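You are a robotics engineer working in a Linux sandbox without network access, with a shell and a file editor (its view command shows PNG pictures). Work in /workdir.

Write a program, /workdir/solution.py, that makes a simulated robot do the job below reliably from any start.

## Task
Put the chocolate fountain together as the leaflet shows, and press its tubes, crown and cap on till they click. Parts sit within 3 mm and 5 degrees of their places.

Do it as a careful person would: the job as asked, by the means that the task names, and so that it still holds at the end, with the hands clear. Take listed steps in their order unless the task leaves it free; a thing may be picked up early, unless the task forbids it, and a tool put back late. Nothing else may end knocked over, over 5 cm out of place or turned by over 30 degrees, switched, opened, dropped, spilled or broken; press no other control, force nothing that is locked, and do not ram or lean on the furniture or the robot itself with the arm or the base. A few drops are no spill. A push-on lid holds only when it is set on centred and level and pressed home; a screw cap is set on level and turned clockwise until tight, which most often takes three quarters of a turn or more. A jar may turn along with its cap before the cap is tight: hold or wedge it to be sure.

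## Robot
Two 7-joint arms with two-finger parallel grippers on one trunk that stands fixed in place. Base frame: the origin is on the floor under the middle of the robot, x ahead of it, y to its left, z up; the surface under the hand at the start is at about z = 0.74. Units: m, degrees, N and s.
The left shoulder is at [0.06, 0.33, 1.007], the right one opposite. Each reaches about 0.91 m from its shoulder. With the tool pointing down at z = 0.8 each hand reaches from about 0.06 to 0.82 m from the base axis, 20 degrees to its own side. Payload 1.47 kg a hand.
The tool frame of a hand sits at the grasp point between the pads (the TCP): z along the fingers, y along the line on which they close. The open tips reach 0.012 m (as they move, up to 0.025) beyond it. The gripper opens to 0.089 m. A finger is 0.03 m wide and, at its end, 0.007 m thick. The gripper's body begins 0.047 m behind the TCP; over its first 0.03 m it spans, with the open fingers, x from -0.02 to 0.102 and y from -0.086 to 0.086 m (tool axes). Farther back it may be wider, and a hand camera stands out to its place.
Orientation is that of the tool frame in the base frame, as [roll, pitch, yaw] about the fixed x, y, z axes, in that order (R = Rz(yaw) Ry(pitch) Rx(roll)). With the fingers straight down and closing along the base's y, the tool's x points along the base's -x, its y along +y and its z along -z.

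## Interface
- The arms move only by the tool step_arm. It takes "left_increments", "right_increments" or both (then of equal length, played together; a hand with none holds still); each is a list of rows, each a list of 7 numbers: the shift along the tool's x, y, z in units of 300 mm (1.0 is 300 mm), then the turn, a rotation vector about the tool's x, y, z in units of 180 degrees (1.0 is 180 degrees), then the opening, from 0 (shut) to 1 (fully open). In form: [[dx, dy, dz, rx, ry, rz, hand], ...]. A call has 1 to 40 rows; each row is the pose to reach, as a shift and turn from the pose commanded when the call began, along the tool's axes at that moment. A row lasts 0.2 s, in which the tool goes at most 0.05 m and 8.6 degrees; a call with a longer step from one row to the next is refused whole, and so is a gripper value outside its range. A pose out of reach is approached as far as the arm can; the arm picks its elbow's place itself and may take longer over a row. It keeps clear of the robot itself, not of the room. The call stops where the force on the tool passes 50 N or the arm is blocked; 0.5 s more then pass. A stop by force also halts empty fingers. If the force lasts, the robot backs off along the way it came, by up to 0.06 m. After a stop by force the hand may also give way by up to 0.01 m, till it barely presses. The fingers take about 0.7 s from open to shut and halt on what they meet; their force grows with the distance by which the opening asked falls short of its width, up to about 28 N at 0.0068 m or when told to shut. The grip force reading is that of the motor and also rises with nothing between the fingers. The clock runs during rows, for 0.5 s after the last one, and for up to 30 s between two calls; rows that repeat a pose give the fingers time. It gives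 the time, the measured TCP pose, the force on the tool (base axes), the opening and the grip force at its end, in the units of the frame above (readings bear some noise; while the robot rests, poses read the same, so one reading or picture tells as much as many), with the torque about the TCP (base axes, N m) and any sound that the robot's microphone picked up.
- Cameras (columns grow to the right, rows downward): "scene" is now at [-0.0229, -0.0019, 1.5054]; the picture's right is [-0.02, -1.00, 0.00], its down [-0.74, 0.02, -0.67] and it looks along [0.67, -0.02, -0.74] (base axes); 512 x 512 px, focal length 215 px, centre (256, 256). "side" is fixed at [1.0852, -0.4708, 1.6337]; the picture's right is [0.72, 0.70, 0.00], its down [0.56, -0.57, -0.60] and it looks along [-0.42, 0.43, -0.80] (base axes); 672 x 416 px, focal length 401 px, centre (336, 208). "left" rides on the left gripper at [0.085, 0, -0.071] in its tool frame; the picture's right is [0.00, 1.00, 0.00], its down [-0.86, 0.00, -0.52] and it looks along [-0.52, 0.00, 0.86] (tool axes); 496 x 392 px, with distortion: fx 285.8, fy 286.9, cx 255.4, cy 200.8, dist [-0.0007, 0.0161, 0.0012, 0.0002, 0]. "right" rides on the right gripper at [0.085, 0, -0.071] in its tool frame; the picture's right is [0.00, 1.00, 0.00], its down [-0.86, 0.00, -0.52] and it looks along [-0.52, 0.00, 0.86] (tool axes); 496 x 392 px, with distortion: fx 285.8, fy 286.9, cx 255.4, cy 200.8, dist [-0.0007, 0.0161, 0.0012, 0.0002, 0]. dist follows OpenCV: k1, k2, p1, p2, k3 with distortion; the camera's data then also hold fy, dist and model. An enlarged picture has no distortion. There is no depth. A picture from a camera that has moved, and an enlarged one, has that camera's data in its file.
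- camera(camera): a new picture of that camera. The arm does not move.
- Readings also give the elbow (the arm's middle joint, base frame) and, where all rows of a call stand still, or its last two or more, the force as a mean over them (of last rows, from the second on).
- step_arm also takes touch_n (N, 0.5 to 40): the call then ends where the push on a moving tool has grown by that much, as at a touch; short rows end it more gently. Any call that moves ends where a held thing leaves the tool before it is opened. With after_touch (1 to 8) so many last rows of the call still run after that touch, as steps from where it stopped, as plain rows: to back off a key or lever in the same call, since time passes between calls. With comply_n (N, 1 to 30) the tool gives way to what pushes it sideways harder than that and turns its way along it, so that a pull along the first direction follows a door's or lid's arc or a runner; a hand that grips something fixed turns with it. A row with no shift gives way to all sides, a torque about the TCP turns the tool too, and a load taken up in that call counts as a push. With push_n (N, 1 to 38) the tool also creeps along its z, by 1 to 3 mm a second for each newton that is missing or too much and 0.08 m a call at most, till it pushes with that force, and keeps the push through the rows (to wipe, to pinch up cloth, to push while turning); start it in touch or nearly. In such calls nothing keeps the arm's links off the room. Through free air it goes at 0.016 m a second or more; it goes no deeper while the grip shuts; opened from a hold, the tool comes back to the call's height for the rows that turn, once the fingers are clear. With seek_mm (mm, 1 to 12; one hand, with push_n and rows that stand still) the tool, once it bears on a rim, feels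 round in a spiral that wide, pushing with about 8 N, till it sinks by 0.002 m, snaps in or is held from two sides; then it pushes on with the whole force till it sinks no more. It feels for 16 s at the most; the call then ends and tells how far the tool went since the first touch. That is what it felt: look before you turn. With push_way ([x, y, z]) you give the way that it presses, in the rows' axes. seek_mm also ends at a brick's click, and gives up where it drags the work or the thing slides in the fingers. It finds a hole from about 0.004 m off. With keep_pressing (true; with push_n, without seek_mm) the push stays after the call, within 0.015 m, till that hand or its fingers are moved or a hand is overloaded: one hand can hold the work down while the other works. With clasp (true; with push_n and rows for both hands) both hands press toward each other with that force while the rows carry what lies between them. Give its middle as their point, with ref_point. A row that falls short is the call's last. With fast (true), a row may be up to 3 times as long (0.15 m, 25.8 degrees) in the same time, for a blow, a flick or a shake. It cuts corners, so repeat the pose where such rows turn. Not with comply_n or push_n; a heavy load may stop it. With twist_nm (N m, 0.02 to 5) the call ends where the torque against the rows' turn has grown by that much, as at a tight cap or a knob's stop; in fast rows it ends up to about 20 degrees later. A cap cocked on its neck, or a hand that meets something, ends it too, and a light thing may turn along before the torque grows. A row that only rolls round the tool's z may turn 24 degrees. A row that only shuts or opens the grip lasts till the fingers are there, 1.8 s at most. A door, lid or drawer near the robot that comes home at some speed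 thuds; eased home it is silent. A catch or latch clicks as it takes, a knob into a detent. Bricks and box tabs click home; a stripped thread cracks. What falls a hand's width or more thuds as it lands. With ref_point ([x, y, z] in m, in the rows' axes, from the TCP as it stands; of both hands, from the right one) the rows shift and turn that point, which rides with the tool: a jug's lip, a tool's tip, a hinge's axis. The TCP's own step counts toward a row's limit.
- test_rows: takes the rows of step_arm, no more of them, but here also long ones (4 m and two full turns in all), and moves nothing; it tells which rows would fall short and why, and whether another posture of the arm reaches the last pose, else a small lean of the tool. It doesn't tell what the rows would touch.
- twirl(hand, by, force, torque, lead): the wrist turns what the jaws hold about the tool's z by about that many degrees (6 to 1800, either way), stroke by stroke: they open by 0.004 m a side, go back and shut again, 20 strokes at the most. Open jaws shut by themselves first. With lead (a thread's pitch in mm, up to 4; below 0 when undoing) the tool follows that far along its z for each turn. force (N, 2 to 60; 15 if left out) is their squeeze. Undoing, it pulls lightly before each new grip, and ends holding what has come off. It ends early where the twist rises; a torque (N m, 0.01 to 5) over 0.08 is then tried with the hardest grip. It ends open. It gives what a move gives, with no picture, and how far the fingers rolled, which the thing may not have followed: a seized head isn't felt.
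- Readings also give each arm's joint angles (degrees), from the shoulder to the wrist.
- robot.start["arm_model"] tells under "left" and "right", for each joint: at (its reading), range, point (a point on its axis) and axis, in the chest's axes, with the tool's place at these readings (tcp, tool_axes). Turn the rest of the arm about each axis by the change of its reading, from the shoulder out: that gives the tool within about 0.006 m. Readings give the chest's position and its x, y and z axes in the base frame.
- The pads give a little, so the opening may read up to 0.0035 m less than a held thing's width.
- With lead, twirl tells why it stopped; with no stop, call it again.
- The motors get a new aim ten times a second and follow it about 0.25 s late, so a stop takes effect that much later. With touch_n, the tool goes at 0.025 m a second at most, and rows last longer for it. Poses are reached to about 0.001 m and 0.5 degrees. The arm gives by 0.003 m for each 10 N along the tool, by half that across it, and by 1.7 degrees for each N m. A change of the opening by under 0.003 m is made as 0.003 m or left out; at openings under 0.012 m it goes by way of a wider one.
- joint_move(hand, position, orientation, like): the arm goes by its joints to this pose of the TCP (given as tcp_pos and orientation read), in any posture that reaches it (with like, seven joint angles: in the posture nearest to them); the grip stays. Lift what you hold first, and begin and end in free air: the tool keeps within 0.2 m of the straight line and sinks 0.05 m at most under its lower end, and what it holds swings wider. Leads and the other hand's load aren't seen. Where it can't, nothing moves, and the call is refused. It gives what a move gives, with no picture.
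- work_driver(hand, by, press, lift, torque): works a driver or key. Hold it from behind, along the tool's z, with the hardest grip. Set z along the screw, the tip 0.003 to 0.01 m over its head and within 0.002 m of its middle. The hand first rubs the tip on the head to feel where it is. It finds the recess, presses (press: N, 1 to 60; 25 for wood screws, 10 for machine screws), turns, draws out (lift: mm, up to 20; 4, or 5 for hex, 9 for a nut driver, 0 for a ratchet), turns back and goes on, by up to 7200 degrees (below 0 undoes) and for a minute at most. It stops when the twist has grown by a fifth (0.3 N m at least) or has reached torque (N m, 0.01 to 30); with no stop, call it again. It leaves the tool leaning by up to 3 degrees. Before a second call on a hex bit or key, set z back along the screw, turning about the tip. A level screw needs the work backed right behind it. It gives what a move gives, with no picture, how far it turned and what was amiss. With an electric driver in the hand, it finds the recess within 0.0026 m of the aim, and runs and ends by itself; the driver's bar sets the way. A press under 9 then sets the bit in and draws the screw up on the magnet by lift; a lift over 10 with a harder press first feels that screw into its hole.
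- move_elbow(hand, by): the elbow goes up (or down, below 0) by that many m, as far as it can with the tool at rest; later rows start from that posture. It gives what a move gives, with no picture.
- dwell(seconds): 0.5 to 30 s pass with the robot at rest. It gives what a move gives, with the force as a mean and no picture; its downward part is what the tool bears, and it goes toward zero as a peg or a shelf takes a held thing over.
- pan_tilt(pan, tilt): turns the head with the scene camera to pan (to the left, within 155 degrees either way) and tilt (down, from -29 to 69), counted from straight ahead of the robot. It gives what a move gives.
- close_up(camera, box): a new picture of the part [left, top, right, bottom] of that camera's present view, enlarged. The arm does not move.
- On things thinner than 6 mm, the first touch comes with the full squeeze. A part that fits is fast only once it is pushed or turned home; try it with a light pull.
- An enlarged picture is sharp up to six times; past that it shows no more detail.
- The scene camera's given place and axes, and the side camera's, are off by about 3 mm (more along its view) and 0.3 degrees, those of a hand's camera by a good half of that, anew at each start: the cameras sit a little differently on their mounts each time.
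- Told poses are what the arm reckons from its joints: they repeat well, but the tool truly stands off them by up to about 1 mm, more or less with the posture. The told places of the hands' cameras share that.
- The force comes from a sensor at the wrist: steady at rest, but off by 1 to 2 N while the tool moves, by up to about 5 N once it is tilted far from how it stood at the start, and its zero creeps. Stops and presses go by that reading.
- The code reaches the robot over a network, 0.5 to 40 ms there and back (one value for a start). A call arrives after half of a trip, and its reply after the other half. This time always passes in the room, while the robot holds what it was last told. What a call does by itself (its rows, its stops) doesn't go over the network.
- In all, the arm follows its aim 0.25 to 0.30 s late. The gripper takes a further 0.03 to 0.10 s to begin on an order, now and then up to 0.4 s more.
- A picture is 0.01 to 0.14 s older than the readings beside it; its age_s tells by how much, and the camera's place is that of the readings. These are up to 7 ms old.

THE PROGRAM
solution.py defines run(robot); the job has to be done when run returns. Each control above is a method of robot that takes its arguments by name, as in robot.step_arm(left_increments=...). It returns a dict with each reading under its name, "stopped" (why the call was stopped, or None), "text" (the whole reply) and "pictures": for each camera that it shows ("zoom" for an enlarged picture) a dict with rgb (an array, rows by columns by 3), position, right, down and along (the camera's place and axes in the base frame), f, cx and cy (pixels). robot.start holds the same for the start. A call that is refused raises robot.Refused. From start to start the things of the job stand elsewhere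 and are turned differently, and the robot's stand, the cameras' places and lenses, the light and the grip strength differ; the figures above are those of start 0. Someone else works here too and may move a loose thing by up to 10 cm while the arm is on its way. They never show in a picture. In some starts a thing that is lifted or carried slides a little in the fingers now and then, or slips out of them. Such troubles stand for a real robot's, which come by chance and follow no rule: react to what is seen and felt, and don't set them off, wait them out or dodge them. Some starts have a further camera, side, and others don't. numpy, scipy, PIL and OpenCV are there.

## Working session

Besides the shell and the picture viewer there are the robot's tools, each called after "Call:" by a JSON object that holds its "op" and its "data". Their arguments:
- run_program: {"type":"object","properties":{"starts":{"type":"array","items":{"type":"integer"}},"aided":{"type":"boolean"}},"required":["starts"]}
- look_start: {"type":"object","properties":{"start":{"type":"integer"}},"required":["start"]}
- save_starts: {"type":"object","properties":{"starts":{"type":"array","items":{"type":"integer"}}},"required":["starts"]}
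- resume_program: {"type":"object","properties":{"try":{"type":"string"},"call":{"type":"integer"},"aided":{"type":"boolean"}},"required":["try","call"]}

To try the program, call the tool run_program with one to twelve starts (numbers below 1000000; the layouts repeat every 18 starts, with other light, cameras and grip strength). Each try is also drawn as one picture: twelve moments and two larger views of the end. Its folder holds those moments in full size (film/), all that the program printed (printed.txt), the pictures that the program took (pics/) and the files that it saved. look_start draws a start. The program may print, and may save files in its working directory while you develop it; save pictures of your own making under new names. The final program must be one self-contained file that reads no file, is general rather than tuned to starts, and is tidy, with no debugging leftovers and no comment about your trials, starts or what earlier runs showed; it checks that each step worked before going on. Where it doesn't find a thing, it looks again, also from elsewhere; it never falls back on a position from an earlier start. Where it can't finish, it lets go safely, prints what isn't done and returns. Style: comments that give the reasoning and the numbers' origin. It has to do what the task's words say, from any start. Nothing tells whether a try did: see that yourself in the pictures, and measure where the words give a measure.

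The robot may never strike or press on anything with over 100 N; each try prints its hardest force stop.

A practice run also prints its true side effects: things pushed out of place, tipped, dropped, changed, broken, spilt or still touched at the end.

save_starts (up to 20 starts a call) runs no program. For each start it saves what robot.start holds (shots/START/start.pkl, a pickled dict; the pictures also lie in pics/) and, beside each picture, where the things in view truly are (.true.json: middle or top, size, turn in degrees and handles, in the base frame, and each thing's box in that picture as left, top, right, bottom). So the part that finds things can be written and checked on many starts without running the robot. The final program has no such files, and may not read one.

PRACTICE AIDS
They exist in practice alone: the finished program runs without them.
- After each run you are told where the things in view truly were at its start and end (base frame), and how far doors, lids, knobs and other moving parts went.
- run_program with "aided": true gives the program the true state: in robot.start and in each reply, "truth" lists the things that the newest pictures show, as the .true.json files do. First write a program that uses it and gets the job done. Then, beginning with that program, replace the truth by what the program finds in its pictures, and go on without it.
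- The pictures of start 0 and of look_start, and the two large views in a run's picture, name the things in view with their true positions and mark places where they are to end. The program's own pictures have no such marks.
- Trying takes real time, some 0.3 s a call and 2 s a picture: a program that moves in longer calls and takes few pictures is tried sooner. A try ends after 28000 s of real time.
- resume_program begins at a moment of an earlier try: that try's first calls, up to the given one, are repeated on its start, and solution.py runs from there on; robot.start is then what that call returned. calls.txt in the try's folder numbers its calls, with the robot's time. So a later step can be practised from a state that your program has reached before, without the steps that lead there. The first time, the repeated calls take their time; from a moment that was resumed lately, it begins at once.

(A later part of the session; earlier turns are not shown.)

Call:
{"op": "run_program", "data": {"starts": [0,1,2,3,4,5]}}

```text
start 0: the program ran to its end; ended at 825 s after 409 calls; force stops 0; side effects: none; picture: runs/018_start0/film.png
truly, at the start (base frame, m): fountain base middle [0.497, 0.004, 0.802], turned 86.0 degrees; fountain basin middle [0.547, 0.324, 0.758], turned 26.0 degrees; auger middle [0.776, -0.171, 0.873], turned -127.0 degrees; large tier middle [0.606, -0.182, 0.759], turned -95.0 degrees; medium tier middle [0.449, -0.391, 0.757], turned 136.0 degrees; small tier middle [0.675, -0.34, 0.756], turned -98.0 degrees; long tower tube middle [0.781, 0.412, 0.768], turned 42.0 degrees; medium tower tube middle [0.676, 0.068, 0.766], turned 179.0 degrees; short tower tube middle [0.728, 0.183, 0.762], turned 151.0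 degrees; crown middle [0.779, -0.407, 0.756], turned -84.0 degrees; auger cap middle [0.459, -0.106, 0.749], turned 175.0 degrees
truly, at the end (base frame, m): fountain base middle [0.497, 0.004, 0.802], turned 86.0 degrees; fountain basin middle [0.497, 0.005, 0.838], turned -7.0 degrees; auger middle [0.497, 0.004, 0.944], turned -60.0 degrees; large tier middle [0.497, 0.005, 0.877], turned -79.0 degrees; medium tier middle [0.498, 0.005, 0.937], turned 156.0 degrees; small tier middle [0.497, 0.005, 0.986], turned -56.0 degrees; long tower tube middle [0.497, 0.005, 0.87], turned 87.0 degrees; medium tower tube middle [0.497, 0.005, 0.934], turned 62.0 degrees; short tower tube middle [0.497, 0.005, 0.987], turned 46.0 degrees; crown middle [0.497, 0.005, 1.021], turned -23.0 degrees; auger cap middle [0.497, 0.004, 1.053], turned 79.0 degrees
t 825 cpu 391 clicks 5 seeks 2 The fountain is together.

start 1: the program ran to its end; ended at 515 s after 257 calls; force stops 0; side effects: none; picture: runs/018_start1/film.png
truly, at the start (base frame, m): fountain base middle [0.538, -0.014, 0.802], turned -180.0 degrees; fountain basin middle [0.6, 0.2, 0.758], turned -90.0 degrees; auger middle [0.737, -0.208, 0.873], turned -107.0 degrees; large tier middle [0.523, -0.2, 0.759], turned -74.0 degrees; medium tier middle [0.502, -0.516, 0.757], turned -122.0 degrees; small tier middle [0.809, -0.344, 0.756], turned -58.0 degrees; long tower tube middle [0.693, 0.03, 0.768], turned 76.0 degrees; medium tower tube middle [0.76, 0.251, 0.766], turned -166.0 degrees; short tower tube middle [0.737, 0.391, 0.762], turned -159.0 degrees; crown middle [0.785, -0.505, 0.756], turned -114.0 degrees; auger cap middle [0.682, -0.048, 0.749], turned 99.0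 degrees
truly, at the end (base frame, m): fountain base middle [0.538, -0.014, 0.802], turned -180.0 degrees; fountain basin middle [0.538, -0.015, 0.838], turned -110.0 degrees; auger middle [0.538, -0.014, 0.944], turned -96.0 degrees; large tier middle [0.523, -0.2, 0.759], turned -74.0 degrees; medium tier middle [0.502, -0.516, 0.757], turned -122.0 degrees; small tier middle [0.809, -0.344, 0.756], turned -58.0 degrees; long tower tube middle [0.538, -0.015, 0.87], turned -178.0 degrees; medium tower tube middle [0.76, 0.251, 0.766], turned -166.0 degrees; short tower tube middle [0.737, 0.391, 0.762], turned -159.0 degrees; crown middle [0.785, -0.505, 0.756], turned -114.0 degrees; auger cap middle [0.682, -0.048, 0.749], turned 99.0 degrees
t 515 cpu 274 clicks 1 seeks 0 !! pick the large tier isn't where it was; !! pick the large tier isn't where it was; !! pick the large tier isn't where it was; !! pick the large tier isn't where it was; !! pick the large tier isn't where it was; !! pick the large tier isn't where it was; Stopped: the large tier isn't where it was.; Not done: large tier, medium tube, medium tier, short tube, small tier, crown, cap.

start 2: the program ran to its end; ended at 774 s after 396 calls; force stops 0; side effects: none; picture: runs/018_start2/film.png
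truly, at the start (base frame, m): fountain base middle [0.418, 0.179, 0.802], turned 157.0 degrees; fountain basin middle [0.617, 0.456, 0.758], turned -91.0 degrees; auger middle [0.621, -0.124, 0.873], turned -91.0 degrees; large tier middle [0.431, -0.057, 0.759], turned -112.0 degrees; medium tier middle [0.442, -0.249, 0.757], turned -8.0 degrees; small tier middle [0.863, -0.145, 0.756], turned 29.0 degrees; long tower tube middle [0.798, 0.053, 0.768], turned -32.0 degrees; medium tower tube middle [0.593, 0.259, 0.766], turned 33.0 degrees; short tower tube middle [0.716, 0.264, 0.762], turned 151.0 degrees; crown middle [0.571, -0.414, 0.756], turned 127.0 degrees; auger cap middle [0.591, 0.053, 0.749], turned 159.0 degrees; auger stand middle [0.621, -0.124, 0.766], turned -91.0 degrees; leaflet middle [0.902, 0.372, 0.873], turned -85.0 degrees
truly, at the end (base frame, m): fountain base middle [0.418, 0.179, 0.802], turned 157.0 degrees; fountain basin middle [0.418, 0.179, 0.838], turned -117.0 degrees; auger middle [0.418, 0.179, 0.944], turned -35.0 degrees; large tier middle [0.417, 0.179, 0.877], turned -114.0 degrees; medium tier middle [0.418, 0.179, 0.937], turned 6.0 degrees; small tier middle [0.863, -0.145, 0.756], turned 29.0 degrees; long tower tube middle [0.418, 0.179, 0.87], turned 21.0 degrees; medium tower tube middle [0.418, 0.179, 0.934], turned 69.0 degrees; short tower tube middle [0.418, 0.179, 0.987], turned -107.0 degrees; crown middle [0.571, -0.414, 0.756], turned 127.0 degrees; auger cap middle [0.591, 0.053, 0.749], turned 159.0 degrees
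t 774 cpu 347 clicks 3 seeks 1 !! pick the large tier has slipped out of the hand; !! pick the small tier isn't where it was; !! pick the small tier isn't where it was; !! pick the small tier isn't where it was; !! pick the small tier isn't where it was; !! pick the small tier isn't where it was; !! pick the small tier isn't where it was; Stopped: the small tier isn't where it was.; Not done: small tier, crown, cap.

start 3: the program ran to its end; ended at 806 s after 414 calls; force stops 0; side effects: none; picture: runs/018_start3/film.png
truly, at the start (base frame, m): fountain base middle [0.615, -0.019, 0.802], turned -92.0 degrees; fountain basin middle [0.556, 0.32, 0.758], turned 134.0 degrees; auger middle [0.708, -0.184, 0.873], turned -84.0 degrees; large tier middle [0.575, -0.2, 0.759], turned -90.0 degrees; medium tier middle [0.662, -0.432, 0.757], turned 95.0 degrees; small tier middle [0.805, -0.302, 0.756], turned 8.0 degrees; long tower tube middle [0.832, -0.109, 0.768], turned -59.0 degrees; medium tower tube middle [0.765, 0.226, 0.766], turned -118.0 degrees; short tower tube middle [0.746, 0.374, 0.762], turned 97.0 degrees; crown middle [0.431, -0.2, 0.756], turned 58.0 degrees; auger cap middle [0.689, 0.112, 0.749], turned 140.0 degrees; auger stand middle [0.708, -0.184, 0.766], turned -84.0 degrees
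truly, at the end (base frame, m): fountain base middle [0.609, -0.008, 0.802], turned -101.0 degrees; fountain basin middle [0.609, -0.008, 0.838], turned 90.0 degrees; auger middle [0.609, -0.008, 0.944], turned -68.0 degrees; large tier middle [0.608, -0.009, 0.877], turned -77.0 degrees; medium tier middle [0.609, -0.008, 0.937], turned 139.0 degrees; small tier middle [0.608, -0.008, 0.986], turned 33.0 degrees; long tower tube middle [0.609, -0.008, 0.87], turned -51.0 degrees; medium tower tube middle [0.609, -0.008, 0.934], turned -138.0 degrees; short tower tube middle [0.609, -0.008, 0.987], turned -140.0 degrees; crown middle [0.609, -0.008, 1.021], turned 118.0 degrees; auger cap middle [0.609, -0.008, 1.053], turned 160.0 degrees
t 806 cpu 368 clicks 5 seeks 1 !! put the auger doesn't sit in its place; !! pick there is no way to take hold of the cap; The fountain is together.

start 4: the program ran to its end; ended at 1013 s after 510 calls; force stops 0; side effects: none; picture: runs/018_start4/film.png
truly, at the start (base frame, m): fountain base middle [0.578, 0.032, 0.802], turned -87.0 degrees; fountain basin middle [0.494, 0.346, 0.758], turned 161.0 degrees; auger middle [0.702, -0.122, 0.873], turned -113.0 degrees; large tier middle [0.475, -0.172, 0.759], turned -107.0 degrees; medium tier middle [0.592, -0.362, 0.757], turned 86.0 degrees; small tier middle [0.851, -0.094, 0.756], turned 98.0 degrees; long tower tube middle [0.735, 0.233, 0.768], turned 84.0 degrees; medium tower tube middle [0.802, 0.059, 0.766], turned -44.0 degrees; short tower tube middle [0.673, 0.316, 0.762], turned -131.0 degrees; crown middle [0.623, -0.503, 0.756], turned 21.0 degrees; auger cap middle [0.433, 0.077, 0.749], turned 148.0 degrees; auger stand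 middle [0.702, -0.122, 0.766], turned -113.0 degrees
truly, at the end (base frame, m): fountain base middle [0.576, 0.052, 0.802], turned -99.0 degrees; fountain basin middle [0.576, 0.052, 0.838], turned 108.0 degrees; auger middle [0.576, 0.052, 0.944], turned -90.0 degrees; large tier middle [0.576, 0.052, 0.877], turned -109.0 degrees; medium tier middle [0.575, 0.053, 0.937], turned 152.0 degrees; small tier middle [0.575, 0.052, 0.986], turned 149.0 degrees; long tower tube middle [0.576, 0.052, 0.87], turned -21.0 degrees; medium tower tube middle [0.576, 0.052, 0.934], turned -132.0 degrees; short tower tube middle [0.576, 0.052, 0.987], turned 58.0 degrees; crown middle [0.576, 0.052, 1.021], turned 68.0 degrees; auger cap middle [0.576, 0.052, 1.053], turned -70.0 degrees
t 1013 cpu 453 clicks 5 seeks 3 !! pick the auger isn't where it was; !! pick the auger isn't where it was; !! put the auger doesn't sit in its place; !! pick the long tube isn't where it was; !! put the long tube isn't seen in the hand; The fountain is together.

start 5: the program ran to its end; ended at 990 s after 496 calls; force stops 0; side effects: none; picture: runs/018_start5/film.png
truly, at the start (base frame, m): fountain base middle [0.543, 0.058, 0.802], turned -89.0 degrees; fountain basin middle [0.515, 0.285, 0.758], turned 110.0 degrees; auger middle [0.709, -0.112, 0.873], turned -119.0 degrees; large tier middle [0.389, -0.14, 0.759], turned 39.0 degrees; medium tier middle [0.404, -0.354, 0.757], turned 9.0 degrees; small tier middle [0.803, -0.283, 0.756], turned 167.0 degrees; long tower tube middle [0.697, 0.121, 0.768], turned 78.0 degrees; medium tower tube middle [0.72, -0.001, 0.766], turned -20.0 degrees; short tower tube middle [0.747, 0.311, 0.762],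 turned -3.0 degrees; crown middle [0.599, -0.147, 0.756], turned 100.0 degrees; auger cap middle [0.685, 0.192, 0.749], turned 96.0 degrees; auger stand middle [0.709, -0.112, 0.766], turned -119.0 degrees
truly, at the end (base frame, m): fountain base middle [0.543, 0.058, 0.802], turned -89.0 degrees; fountain basin middle [0.542, 0.058, 0.838], turned 86.0 degrees; auger middle [0.543, 0.058, 0.944], turned -102.0 degrees; large tier middle [0.543, 0.058, 0.877], turned 22.0 degrees; medium tier middle [0.542, 0.059, 0.937], turned 2.0 degrees; small tier middle [0.543, 0.059, 0.986], turned -153.0 degrees; long tower tube middle [0.542, 0.058, 0.87], turned -68.0 degrees; medium tower tube middle [0.542, 0.058, 0.934], turned -35.0 degrees; short tower tube middle [0.542, 0.058, 0.987], turned 26.0 degrees; crown middle [0.542, 0.058, 1.021], turned 119.0 degrees; auger cap middle [0.543, 0.058, 1.053], turned -130.0 degrees
t 990 cpu 485 clicks 5 seeks 1 !! put the arm was stopped on its way; !! pick the small tier isn't where it was; !! pick the crown isn't where it was; !! pick the crown isn't where it was; The fountain is together.
```

```bash
cd /workdir && ls && ls runs | tail -20 && wc -l src/*.py dev/*.py
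```

```text
__pycache__
build.sh
dev
ed.py
lg.py
meas.py
meas1.py
meas2.py
mont.py
par.sh
pics
runs
shots
slides.py
solution.py
src
start0
t_arm.py
t_aug.py
t_dbg.py
t_drift.py
t_fing.py
t_fing2.py
t_grid.py
t_kin.py
t_plan.py
t_survey.py
t_top.py
truthtab.py
010_start7
011_start7
012_start0
012_start1
012_start2
012_start7
013_start0
014_start0
015_start0
016_start0
016_start3
016_start4
016_start7
017_start0
018_start0
018_start1
018_start2
018_start3
018_start4
018_start5
    71 src/00_head.py
   178 src/10_shapes.py
    71 src/15_parts.py
    92 src/20_kin.py
   274 src/30_vision.py
   135 src/40_arm.py
   209 src/50_plan.py
   232 src/60_scene.py
   396 src/70_job.py
    52 dev/base0.py
   208 dev/collect.py
    65 dev/debug.py
    14 dev/lib.py
    48 dev/shape0.py
    12 dev/x1.py
    17 dev/x2.py
    14 dev/x3.py
  2088 total
```

```bash
cd /workdir && cat src/70_job.py
```

```text
# ---------------------------------------------------------------------------------------------
# The job
# ---------------------------------------------------------------------------------------------

TOUCH = 5        # N; the force reading wanders by 1 to 2 N while the tool moves
FULL_PRESS = 42  # N; push fits take up to 35 N, and the arm stops by itself at 50 N
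ATTEMPTS = 6     # for each step


class Job:
    def __init__(self, robot):
        self.robot = robot
        self.arms = [Arm(robot, hand) for hand in HANDS]
        self.scene = Scene(robot, self.arms)
        self.done, self.earlier_clicks = [], 0

    def other(self, arm):
        return self.arms[arm is self.arms[0]]

    def room(self, arm, *without):
        return Room(arm, self.scene.others(*without), self.other(arm), self.scene.wall)

    def rooms(self, *without):
        return [self.room(arm, *without) for arm in self.arms]

    def clicks(self):
        """The clicks that were heard since the last part was brought over the fountain."""
        return sum(arm.clicks for arm in self.arms) - self.earlier_clicks

    # ----- Getting about

    def travel(self, arm, goal):
        """Go to a posture in legs so short that the robot takes each of them straight by its joints."""
        path = self.room(arm).route(goal)
        for a, b in zip(path, path[1:]):
            for q in np.linspace(a, b, int(effort(b - a) / 45) + 2)[1:]:
                arm.swing(q)

    def park(self, arm):
        if np.abs(PARK - arm.q[:6]).max() > 12:
            self.travel(arm, np.r_[PARK, np.clip(arm.q[6], -150, 150)])

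    def send(self, arm, goal, opening):
        """Send an empty hand to work, once the other one is out of the way."""
        self.park(self.other(arm))
        arm.glide(opening=opening)
        self.travel(arm, goal)

    def bring(self, arm, point, axis=UP, **options):
        """Move the carried part so that its underside is at the point and its axis as given."""
        R = turn_onto(arm.carried().axis, axis) @ arm.R
        stopped = arm.glide(point - R @ arm.held.p, R, **options)
        self.check_grip(arm)
        return stopped

    def check_grip(self, arm):
        if arm.is_shut():
            raise Setback(f"the {arm.load} has slipped out of the hand")

    # ----- Looking

    def clear_the_view(self):
        """Raise the hands over the tallest part, park them, and calibrate their cameras."""
        for arm in self.arms:
            calibrated = self.scene.calibrate(arm)
            arm.glide(np.r_[arm.p[:2], 1.15])
            self.park(arm)
            if not calibrated:
                self.scene.calibrate(arm)

    def get_bearings(self):
        """Find everything, then measure the base from close by and set the head camera right by that."""
        scene = self.scene
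        if "base" not in scene.things:
            self.look_around()
        base = scene.find("base")
        plan = best_plan(self.rooms(), grasps("basin"), scene.seat("basin"))
        if not plan.arm:
            raise Setback("the base is out of reach")
        self.send(plan.arm, plan.stance.first, FULL_OPENING)
        error = scene.fountain_error(scene.look(plan.arm.hand, base.centre, 0.11), 0.012)
        if error is None:
            raise Setback("the base isn't where it was")
        scene.shift(["base"], error * LEVEL)
        self.park(plan.arm)
        error = scene.fountain_error(scene.look("scene", base.centre, 0.15), 0.012)
        if error is None:
            raise Setback("the base isn't where it was")
        scene.offsets["scene"] -= error
        scene.shift([name for name in scene.things if name != "base"], -error * LEVEL)

    def views(self):
        """Views of the table: from the head, then from the hands, held high over its far and near parts."""
        yield self.scene.overview()
        # A hand camera looks 31 degrees off its fingers, so with this turn it looks straight down.
        R = turn([0, 1, 0], -31) @ turn([1, 0, 0], 180)
        for (x, y), (arm, side) in itertools.product(((0.72, 0.14), (0.5, 0.3)), zip(self.arms, (1, -1))):
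            (q,) = arm.kinematics.postures(np.array([[x, side * y, 1.12]]), R[None], ROLLS[None])
            self.send(arm, q[np.nanargmin(effort(q - np.r_[PARK, 0]))], FULL_OPENING)
            yield self.scene.mosaic(arm.hand)

    def look_around(self):
        """Survey the table from one place after another until the base and all loose parts are sure."""
        scene = self.scene
        for arm in self.arms:
            self.park(arm)
        for view in self.views():
            scene.survey(view)
            if "base" in scene.things and all(scene.sure[name] for name in SEATS if name not in scene.fitted):
                break

    # ----- Taking and leaving parts

    def plan(self, name, aside):
        """A plan to fit the part; failing that, or to put it aside, a plan and a place on the table."""
        seat, body, rooms = self.scene.seat(name), self.scene.find(name), self.rooms(name)
        fitting = [grasp for grasp in grasps(name) if grasp.fits]
        plan = best_plan(rooms, [] if aside else fitting, body, seat, rise_of(name))
        if plan.arm:
            return plan, None
        usable = [(-best_plan(rooms, [grasp], body).cost, grasp) for grasp in grasps(name)]
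        usable = [grasp for merit, grasp in best_of(usable, 12) if np.isfinite(merit)]
        options = []
        for place in self.free_places(name, [tilt for tilt in body.shape.tilts if tilt < 180]):
            plan = best_plan(rooms, usable, body, place)
            sequel = best_plan(rooms, fitting if plan.arm else [], place, seat, rise_of(name))
            if sequel.arm:
                options.append((-plan.cost - sequel.cost, plan, place))
        if not options:
            raise Setback(f"there is no way to take hold of the {name}")
        return best_of(options, 1)[0][1:]

    def free_places(self, name, tilts):
        """The ways for a part to rest at the two spots with room all round that are handiest for the hands."""
        (near, right), (_, left) = self.scene.table
        spots = grid(np.arange(near + 0.1, 0.7, 0.02), np.arange(right + 0.1, left - 0.1, 0.02), [TABLE]).reshape(-1, 3)
        bodies = self.scene.others(name) + [self.scene.seat("basin").moved(-SEATS["basin"] * UP)]
        room = np.min([body.distance(spots + 0.015 * UP) for body in bodies], 0)
        for y in (0.15, -0.15):
            spot = spots[np.argmax(room - 0.1 * norm(spots[:, :2] - [0.45, y]))]
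            for R, height in SHAPES[name].rests(45, tilts):
                yield Body.around(SHAPES[name], spot + height * UP, R)

    def face(self, name, aside):
        """Bring a hand before the part and measure that; plan anew if it lies much otherwise than thought."""
        scene = self.scene
        for _ in range(3):
            (_, arm, grasp, stance), place = self.plan(name, aside)
            self.send(arm, stance.first, grasp.width + 2 * PLAY)
            scene.see_part(arm, name)
            scene.see_neighbours(arm, name)
            stance = self.room(arm, name).stance(grasp, scene.things[name], arm.q, travel=0.1)
            if stance and effort(stance.first - arm.q) < 25:
                self.travel(arm, stance.first)
                return arm, grasp, stance, place
        raise Setback(f"the hand found no stance at the {name}")

    def close_on(self, arm, name, grasp, stance):
        """Go in along the fingers, with a last look on the way in case the part has been moved, and grip."""
        way, before = stance.R[:, 2], self.scene.things[name]
        arm.glide(stance.p - 0.04 * way, stance.R, touch_n=TOUCH)
        self.scene.see_part(arm, name)
        body = self.scene.things[name]
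        if norm(body.p - before.p) > 0.005 or angle(body.axis, before.axis) > 8:
            raise Setback(f"the {name} has moved")
        goal = stance.p + body.centre - before.centre
        for short in (0.012, 0):
            if arm.glide(goal - short * way, stance.R, touch_n=TOUCH) and norm(arm.p - goal) > 0.003:
                raise Setback(f"the hand met something on its way to the {name}")
        arm.glide(opening=0, rest=2)
        if abs(arm.width - grasp.width) > 0.003:
            raise Setback(f"the fingers didn't close on the {name}")

    def pick(self, name, aside=False):
        """Take the part up. Returns the arm, and the place where the part has to be set down first, if any."""
        arm, grasp, stance, place = self.face(name, aside)
        try:
            self.close_on(arm, name, grasp, stance)
        except Setback:
            arm.glide(opening=grasp.width + 2 * PLAY)
            arm.glide(stance.p - APPROACH * stance.R[:, 2], speed=0.1)
            raise
        # The closing pads have centred the part between them.
        held = self.scene.things.pop(name).into(arm.p, arm.R)
        arm.load, arm.held = name, held.moved(-held.centre * [0, 1, 0])
        self.lift(arm)
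        self.check_grip(arm)
        self.scene.see_load(arm)
        return arm, place

    def lift(self, arm):
        """Lift the load straight off the table, or all the way off the fountain's pin or auger."""
        off_seat = arm.carried().p - self.scene.seat(arm.load).p
        threaded = norm(off_seat * LEVEL) < 0.03
        arm.glide(arm.p + (max(rise_of(arm.load) - off_seat[2], 0) if threaded else LIFT) * UP, speed=0.06)

    def hover(self, arm, target, rise):
        """Carry the load to hang over its target, in a stance that suits the way it now sits in the hand."""
        for _ in range(3):
            stance = self.room(arm).stance(arm.grasp(), target, arm.q, rise)
            if not stance:
                break
            self.travel(arm, stance.first)
            before = arm.held
            self.check_grip(arm)
            self.scene.see_load(arm)
            if norm(arm.held.p - before.p) < 0.004 and angle(arm.held.axis, before.axis) < 3:
                return
        raise Setback(f"the {arm.load} sits badly in the hand")

    def let_go(self, arm):
        arm.load, arm.held = None, None
        arm.glide(opening=arm.width + 2 * PLAY, rest=1)
        arm.glide(arm.p - APPROACH * arm.R[:, 2], speed=0.1)

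    def set_down(self, arm, place):
        self.hover(arm, place, LIFT)
        self.bring(arm, place.p - 0.006 * UP, place.axis, touch_n=3)
        self.scene.things[arm.load] = place
        self.let_go(arm)

    def put_back(self, arm):
        """Set the load down on the table: so that it rests, or failing that, tilted as it hangs."""
        room = self.room(arm)
        for tilts in ([tilt for tilt in arm.held.shape.tilts if tilt < 180], [angle(arm.carried().axis, UP)]):
            places = self.free_places(arm.load, tilts)
            stances = [(room.stance(arm.grasp(), place, arm.q, LIFT), place) for place in places]
            options = [(-stance.cost, place) for stance, place in stances if stance]
            if options:
                return self.set_down(arm, best_of(options, 1)[0][1])
        raise Setback(f"there is no place to set the {arm.load} down")

    def make_room(self):
        """Put aside the parts that would be much harder to take once the fountain stands over them."""
        scene, order = self.scene, list(SEATS)
        for index, name in enumerate(order):
            if index > 1 and norm(scene.find(name).centre - scene.things["base"].p) < 0.22:
                later = self.rooms(name, *order[:index])
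                for room in later:
                    room.bodies += [scene.seat(part) for part in order[:index]]
                costs = [best_plan(rooms, grasps(name), scene.things[name]).cost for rooms in (self.rooms(name), later)]
                if costs[1] > costs[0] + 3:
                    self.set_down(*self.pick(name, aside=True))

    # ----- Fitting parts

    def height(self, arm):
        """How far the carried part is over its seat."""
        return arm.carried().p[2] - self.scene.seat(arm.load).p[2]

    def lower(self, arm, height):
        """Lower the part to a height over its seat; if it comes to bear on a rim, feel for the hole."""
        for _ in range(3):
            if self.height(arm) < max(height, 0.003):
                return True
            stopped = self.bring(arm, self.scene.seat(arm.load).p + height * UP, touch_n=TOUCH)
            # Rims lie 9 mm or more over the seats, so a touch within 5 mm of the seat is the seat.
            if not stopped or self.height(arm) < 0.005:
                return True
            arm.glide(push_n=8, seek_mm=4, push_way=(-UP @ arm.R).tolist(), rest=3)
            self.check_grip(arm)
            self.scene.see_load(arm)
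        return False

    def slide_on(self, arm, name):
        """Lower the part to 20 mm over its joint, measure both sides of that, and lower it home."""
        depth = joint_depth(name)
        if not self.lower(arm, depth + 0.02):
            return False
        self.scene.see_load(arm)
        self.scene.see_fountain(arm, name)
        # The arm ignores changes under 1 mm, so it is centred in the course of longer steps down.
        return all(self.lower(arm, height) for height in (depth + 0.012, depth + 0.004, -0.004))

    def put(self, arm, name):
        scene = self.scene
        self.earlier_clicks += self.clicks()
        for _ in range(3):
            self.hover(arm, scene.seat(name), rise_of(name))
            if scene.follow_fountain(scene.look("scene", scene.seat("basin").p, 0.22)):
                continue
            self.bring(arm, scene.seat(name).p + (rise_of(name) - 0.004) * UP)
            if self.slide_on(arm, name):
                break
            self.lift(arm)
        else:
            raise Setback(f"the {name} doesn't slide on")
        if "tube" in name:
            # Its flange backs the pads. Crown and cap would slide in them, and are pressed afterwards.
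            self.press(arm)
        self.let_go(arm)
        self.check(arm, name)

    def check(self, arm, name):
        seat = self.scene.seat(name)
        self.scene.see_on_fountain(self.scene.look(arm.hand, seat.centre, 1.2 * seat.shape.size + 0.012), name)
        if name not in self.scene.fitted:
            raise Setback(f"the {name} doesn't sit in its place")

    def press(self, arm):
        """From a touch, press straight down in steps of about 4 N till a click is heard, then ease off."""
        zero = arm.force
        for _ in range(20):
            load = arm.force - zero
            # The arm gives by about 0.2 mm a newton: going with the side force keeps the push straight.
            step = np.r_[0.0002 * load[:2], -0.002]
            if self.clicks() or load[2] > FULL_PRESS - 3 or arm.glide(arm.p + step, rest=2):
                break
        arm.glide(arm.p + 0.0005 * max(arm.force[2] - zero[2], 0) * UP, speed=0.03)

    def press_down(self, name):
        """Press a part that already sits in place with the fingertips."""
        _, arm, grasp, stance = best_plan(self.rooms(name), presses(name), self.scene.seat(name))
        if not arm:
            raise Setback(f"there is no way to press the {name}")
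        self.send(arm, stance.first, grasp.width)
        before = self.scene.seat(name)
        if self.scene.follow_fountain(self.scene.look(arm.hand)):
            raise Setback("the fountain has been moved")
        self.scene.see_fountain(arm, name)
        goal = stance.p + self.scene.seat(name).p - before.p
        for above in (0.015, 0.006, -0.004):
            if arm.glide(goal + above * UP, stance.R, touch_n=3):
                break
        if norm(arm.p - goal) < 0.007:
            self.press(arm)
        arm.glide(arm.p + 0.01 * UP)
        arm.glide(goal - APPROACH * stance.R[:, 2], speed=0.1)
        if not self.clicks():
            raise Setback(f"the {name} doesn't click")

    def install(self, name):
        # A part that lies awkwardly is set down in the open and taken anew, twice at most.
        for _ in range(3):
            if name not in self.scene.fitted:
                arm, place = self.pick(name)
                if place:
                    self.set_down(arm, place)
                else:
                    self.put(arm, name)
        if name not in self.scene.fitted:
            raise Setback(f"there is no way to fit the {name}")
        if name in CLICKING and not self.clicks():
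            self.press_down(name)
        self.earlier_clicks += self.clicks()
        self.done.append(name)

    # ----- Seeing it through

    def empty_hands(self):
        for arm in self.arms:
            if arm.load:
                # Fingers that have lost their load need a moment to shut.
                arm.glide(rest=3)
                if arm.is_shut():
                    self.let_go(arm)
                else:
                    self.lift(arm)
                    self.put_back(arm)

    def persist(self, step, *arguments):
        """Do a step; after a setback, start it afresh with empty hands and a new look at the table."""
        for attempt in range(1, ATTEMPTS + 1):
            try:
                if attempt > 1:
                    self.empty_hands()
                    self.look_around()
                return step(*arguments)
            except Setback:
                if attempt == ATTEMPTS:
                    raise

    def assemble(self):
        self.clear_the_view()
        self.persist(self.get_bearings)
        self.persist(self.make_room)
        for name in SEATS:
            self.persist(self.install, name)

    def withdraw(self):
        self.empty_hands()
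        for arm in self.arms:
            self.park(arm)


def run(robot):
    job = Job(robot)
    for stage in (job.assemble, job.withdraw):
        try:
            stage()
        except (Setback, robot.Refused) as reason:
            print(f"Stopped: {reason}.")
    undone = [name for name in SEATS if name not in job.done]
    print(f"Not done: {', '.join(undone)}." if undone else "The fountain is together.")
```

```bash
cd /workdir && cat src/60_scene.py
```

```text
# ---------------------------------------------------------------------------------------------
# Keeping track of where things are
# ---------------------------------------------------------------------------------------------

SEEN = 0.4   # the share of an outline that has to lie on edges; chance matches mostly stay under it
SURE = 0.52  # a thing that is found with less than this is looked at from elsewhere too


class Scene:
    """What stands where, and the looking that keeps this true."""

    def __init__(self, robot, arms):
        self.robot, self.arms = robot, {arm.hand: arm for arm in arms}
        self.things, self.sure, self.fitted = {}, {}, ["base"]
        self.table, self.wall = None, -0.68
        # Each camera as a view in the frame that it rides in, and how far it sits off its told place.
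        self.lenses, self.offsets = {}, {name: np.zeros(3) for name in ("scene", *HANDS)}
        for hand, arm in self.arms.items():
            lens = self.lenses[hand] = View([robot.start["pictures"][hand]])
            lens.eye, lens.axes = (lens.eye - arm.p) @ arm.R, lens.axes @ arm.R

    def frame(self, camera):
        return (self.arms[camera].p, self.arms[camera].R) if camera in HANDS else (np.zeros(3), np.eye(3))

    def shoot(self, camera, boxes):
        pictures = [self.robot.close_up(camera=camera, box=[int(v) for v in box])["pictures"]["zoom"] for box in boxes]
        return View(pictures, self.frame(camera)[1] @ self.offsets[camera])

    def look(self, camera, point=None, radius=None):
        """A view of the ball round a point, enlarged six times at most; without one, the whole view."""
        (p, R), lens = self.frame(camera), self.lenses[camera]
        if point is None:
            return self.shoot(camera, [[0, 0, *lens.size]])
        point = (point - p) @ R
        size = lens.size * np.clip(2 * radius / lens.pixel(point) / lens.size[1], 1 / 6, 1)
        corner = np.clip(lens.project(point) - size / 2, 0, lens.size - size)
        return self.shoot(camera, [np.round([*corner, *(corner + size)])])

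    def mosaic(self, camera):
        """The camera's whole view, enlarged twice."""
        half = self.lenses[camera].size // 2
        return self.shoot(camera, [[*at, *(at + half)] for at in half * grid([0, 1], [0, 1]).reshape(-1, 2)])

    def overview(self):
        """The table in reach of the arms, as a mosaic from the head with about a pixel to the mm."""
        if "scene" not in self.lenses:
            self.robot.pan_tilt(pan=0, tilt=50)
            self.lenses["scene"] = View([self.robot.camera(camera="scene")["pictures"]["scene"]])
        lens = self.lenses["scene"]
        corners = lens.project(grid([0.25, 1.05], [-0.64, 0.6], [TABLE, TABLE + 0.03]).reshape(-1, 3))
        low, high, side = corners.min(0), corners.max(0), int(0.46 * lens.f)
        counts = np.minimum(np.ceil((high - low) / side - 0.1), lens.size // side).astype(int)
        first = np.clip((low + high - counts * side) / 2, 0, lens.size - counts * side).astype(int)
        tiles = first + side * grid(*map(range, counts)).reshape(-1, 2)
        view = self.shoot("scene", [[*at, *(at + side)] for at in tiles])
        if self.table is None:
            self.table, self.things["leaflet"] = find_table(view), find_leaflet(view)
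            # A wall runs some 0.18 m beyond the table's right edge.
            self.wall = self.table[0, 1] - 0.14
        return view

    def find(self, name):
        if name not in self.things:
            raise Setback(f"the {name} isn't to be seen")
        return self.things[name]

    def others(self, *names):
        return [body for name, body in self.things.items() if name not in names]

    def screens(self, *names):
        """All that can hide the named things."""
        loads = [arm.carried() for arm in self.arms.values() if arm.held]
        return self.others(*names) + loads + [arm.heap() for arm in self.arms.values()]

    def seat(self, name):
        return Body(SHAPES[name], self.things["base"].p + SEATS[name] * UP, np.eye(3))

    def calibrate(self, arm):
        """The fingers are where the hand is, so where they seem to be tells the camera's true place."""
        fingers = arm.fingers()
        seen, share = locate(self.look(arm.hand), fingers, [], motions(0.003 * np.eye(3)), 0.003)
        if share > SEEN:
            self.offsets[arm.hand] += (fingers[0].p - seen[0].p) @ arm.R
        return share > SEEN

    def missing(self):
        loads = [arm.load for arm in self.arms.values()]
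        return [name for name in SHAPES if name not in self.things and name not in loads]

    def loose(self):
        return [name for name in SHAPES if name in self.things and name not in self.fitted]

    def in_sight(self, view, name):
        body = self.things[name]
        return len(visible_outline(view, [body], self.screens(name))[0]) > 0.55 * len(body.outline(view.eye)[0])

    def shift(self, names, by):
        for name in names:
            self.things[name] = self.things[name].moved(by)

    # ----- The whole table

    def survey(self, view):
        """Confirm the things that the view shows, and search it for those that aren't where they were."""
        if "base" in self.things:
            self.follow_fountain(view)
            due = next((name for name in SEATS if name not in self.fitted), None)
            if due in self.missing():
                self.see_on_fountain(view, due)
        for name in self.loose():
            if self.in_sight(view, name):
                body = self.things.pop(name)
                (seen,), share = locate(view, [body], self.screens(), 0.7 * ON_TABLE, 0.004)
                self.accept(name, share + 0.05, settled(seen, body))
        for body in self.others("stand"):
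            view.explain(body)
        for name in self.missing():
            if self.accept(name, *self.search(view, name)):
                view.explain(self.things[name])

    def accept(self, name, share, body):
        if share > SEEN:
            self.things[name] = body
        self.sure[name] = share > SURE
        return share > SEEN

    def search(self, view, name):
        """The best match in the view for a thing, with the share of its outline that is seen."""
        if name == "auger" and "stand" in self.things:
            share, body = self.auger_on(view, self.things["stand"])
            if share > SEEN:
                return share, body
        found = find(view, SHAPES[name], likely_places(view, name, self.table, self.others()), self.screens())
        if name in PLASTIC:
            found = [(plastic_share(view, share, body), body) for share, body in found]
        if name == "stand" and "auger" not in self.fitted:
            # A plain brown block is easily mistaken; the auger that stands on it is not.
            found = [(share + self.auger_on(view, body)[0], body) for share, body in found]
        return best_of([*found, (0.0, None)], 1)[0]

    def auger_on(self, view, stand):
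        auger = Body(SHAPES["auger"], stand.p + stand.shape.height * UP, np.eye(3))
        leeway = motions(0.002 * np.eye(3)[:2], 0.3 * np.eye(3)[:2])
        (seen,), share = fit(view, [auger], self.screens("auger", "stand"), leeway, 0.003)
        return plastic_share(view, share, seen), settled(seen, auger)

    # ----- The fountain

    def fountain_error(self, view, leeway=0.006):
        """How far the fountain seems to stand from where it is thought to, or None if it isn't seen."""
        # The auger may lean by a degree on its pin, so it is left out.
        bodies = [self.things[name] for name in self.fitted if name != "auger"]
        screens, step = self.screens(*self.fitted), max(0.002, leeway / 25)
        seen, share = locate(view, bodies, screens, motions(np.diag([leeway, leeway, 0.001])), step)
        if share > SEEN and len(visible_outline(view, seen, screens)[0]) > 45:
            return seen[0].p - bodies[0].p
        return None

    def follow_fountain(self, view):
        """Tell whether someone has moved the fountain, and if so, note where to."""
        for leeway in (0.006, 0.08):
            error = self.fountain_error(view, leeway)
            if error is not None and norm(error * LEVEL) < 0.004:
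                return False
        if error is not None:
            self.shift(self.fitted, error * LEVEL)
        return error is not None

    def see_fountain(self, arm, name):
        """Measure the place for a part with the camera that has measured the part: its errors cancel."""
        error = self.fountain_error(self.look(arm.hand, self.seat(name).p, 0.05))
        if error is not None:
            self.shift(self.fitted, error * LEVEL)

    def see_on_fountain(self, view, name):
        """Look for a part on its seat, where it counts as fitted, or hanging askew above that."""
        seat, screens = self.seat(name), self.screens(name)
        (home,), share = locate(view, [seat], screens, motions(np.diag([0.0007, 0.0007, 0.002]), np.eye(3)[:2]))
        # The task allows 3 mm and 5 degrees. A part that has yet to click stands 1.5 mm high.
        if share > SEEN - 0.05 and norm(home.p - seat.p - 0.0005 * UP) < 0.003 and angle(home.axis, UP) < 4:
            self.things[name] = seat
            self.fitted.append(name)
            return
        leeway = motions(np.diag([0.005, 0.005, 0.012]), 10 * np.eye(3)[:2])
        (askew,), share = locate(view, [seat.moved(0.016 * UP)], screens, leeway, 0.003)
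        if share > SURE:
            self.accept(name, share, askew)

    # ----- Single parts, from close by

    def see_part(self, arm, name):
        body = self.things.pop(name)
        view = self.look(arm.hand, body.centre, 1.2 * body.shape.size + 0.012)
        # From afar the cap is hardly more than a dark spot, and its ends look alike.
        yaws = range(0, 360, 30 if name == "cap" and body.lying else 360)
        body, share = max((self.measure(view, name, body.moved(0, turn(UP, yaw))) for yaw in yaws),
                          key=lambda result: result[1])
        if share < SEEN:
            raise Setback(f"the {name} isn't where it was")
        self.things[name] = body

    def see_neighbours(self, arm, name):
        """Measure the things beside a part too, as the hand may have to pass them by a few mm."""
        near = [other for other in self.loose()
                if other != name and self.things[other].distance(self.things[name].centre) < 0.1]
        view = self.look(arm.hand) if near else None
        for other in near:
            body, share = self.measure(view, other, self.things[other])
            if share > SURE and self.in_sight(view, other):
                self.things[other] = body

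    def measure(self, view, name, body):
        turns = np.diag([0.3, 0.3, 10]) if body.lying or name == "stand" else 0.15 * np.eye(3)
        (seen,), share = locate(view, [body], self.screens(name), motions(0.01 * np.eye(3)[:2], turns))
        return seen, share

    def see_load(self, arm):
        """Measure how the part sits in the hand: it can slide and swivel in the plane of the pads."""
        body, screens = arm.carried(), self.others() + [arm.heap()]
        view = self.look(arm.hand, body.centre, 1.2 * body.shape.size + 0.008)
        results = []
        for slide, swivel in ((0.002, 0.2), (0.008, 12)):
            leeway = motions(np.diag([slide, 0.0007, slide]) @ arm.R.T, np.diag([0.5, swivel, 0.5]) @ arm.R.T)
            results.append(locate(view, [body], screens, leeway, 0.0015))
        ((still,), still_share), ((free,), free_share) = results
        # Depth and lean toward the camera show only faintly, so a change has to earn its place.
        seen, share = (free, free_share) if free_share > still_share + 0.02 else (still, still_share)
        if share < SEEN - 0.1:
            raise Setback(f"the {arm.load} isn't seen in the hand")
        arm.held = seen.into(arm.p, arm.R)
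```

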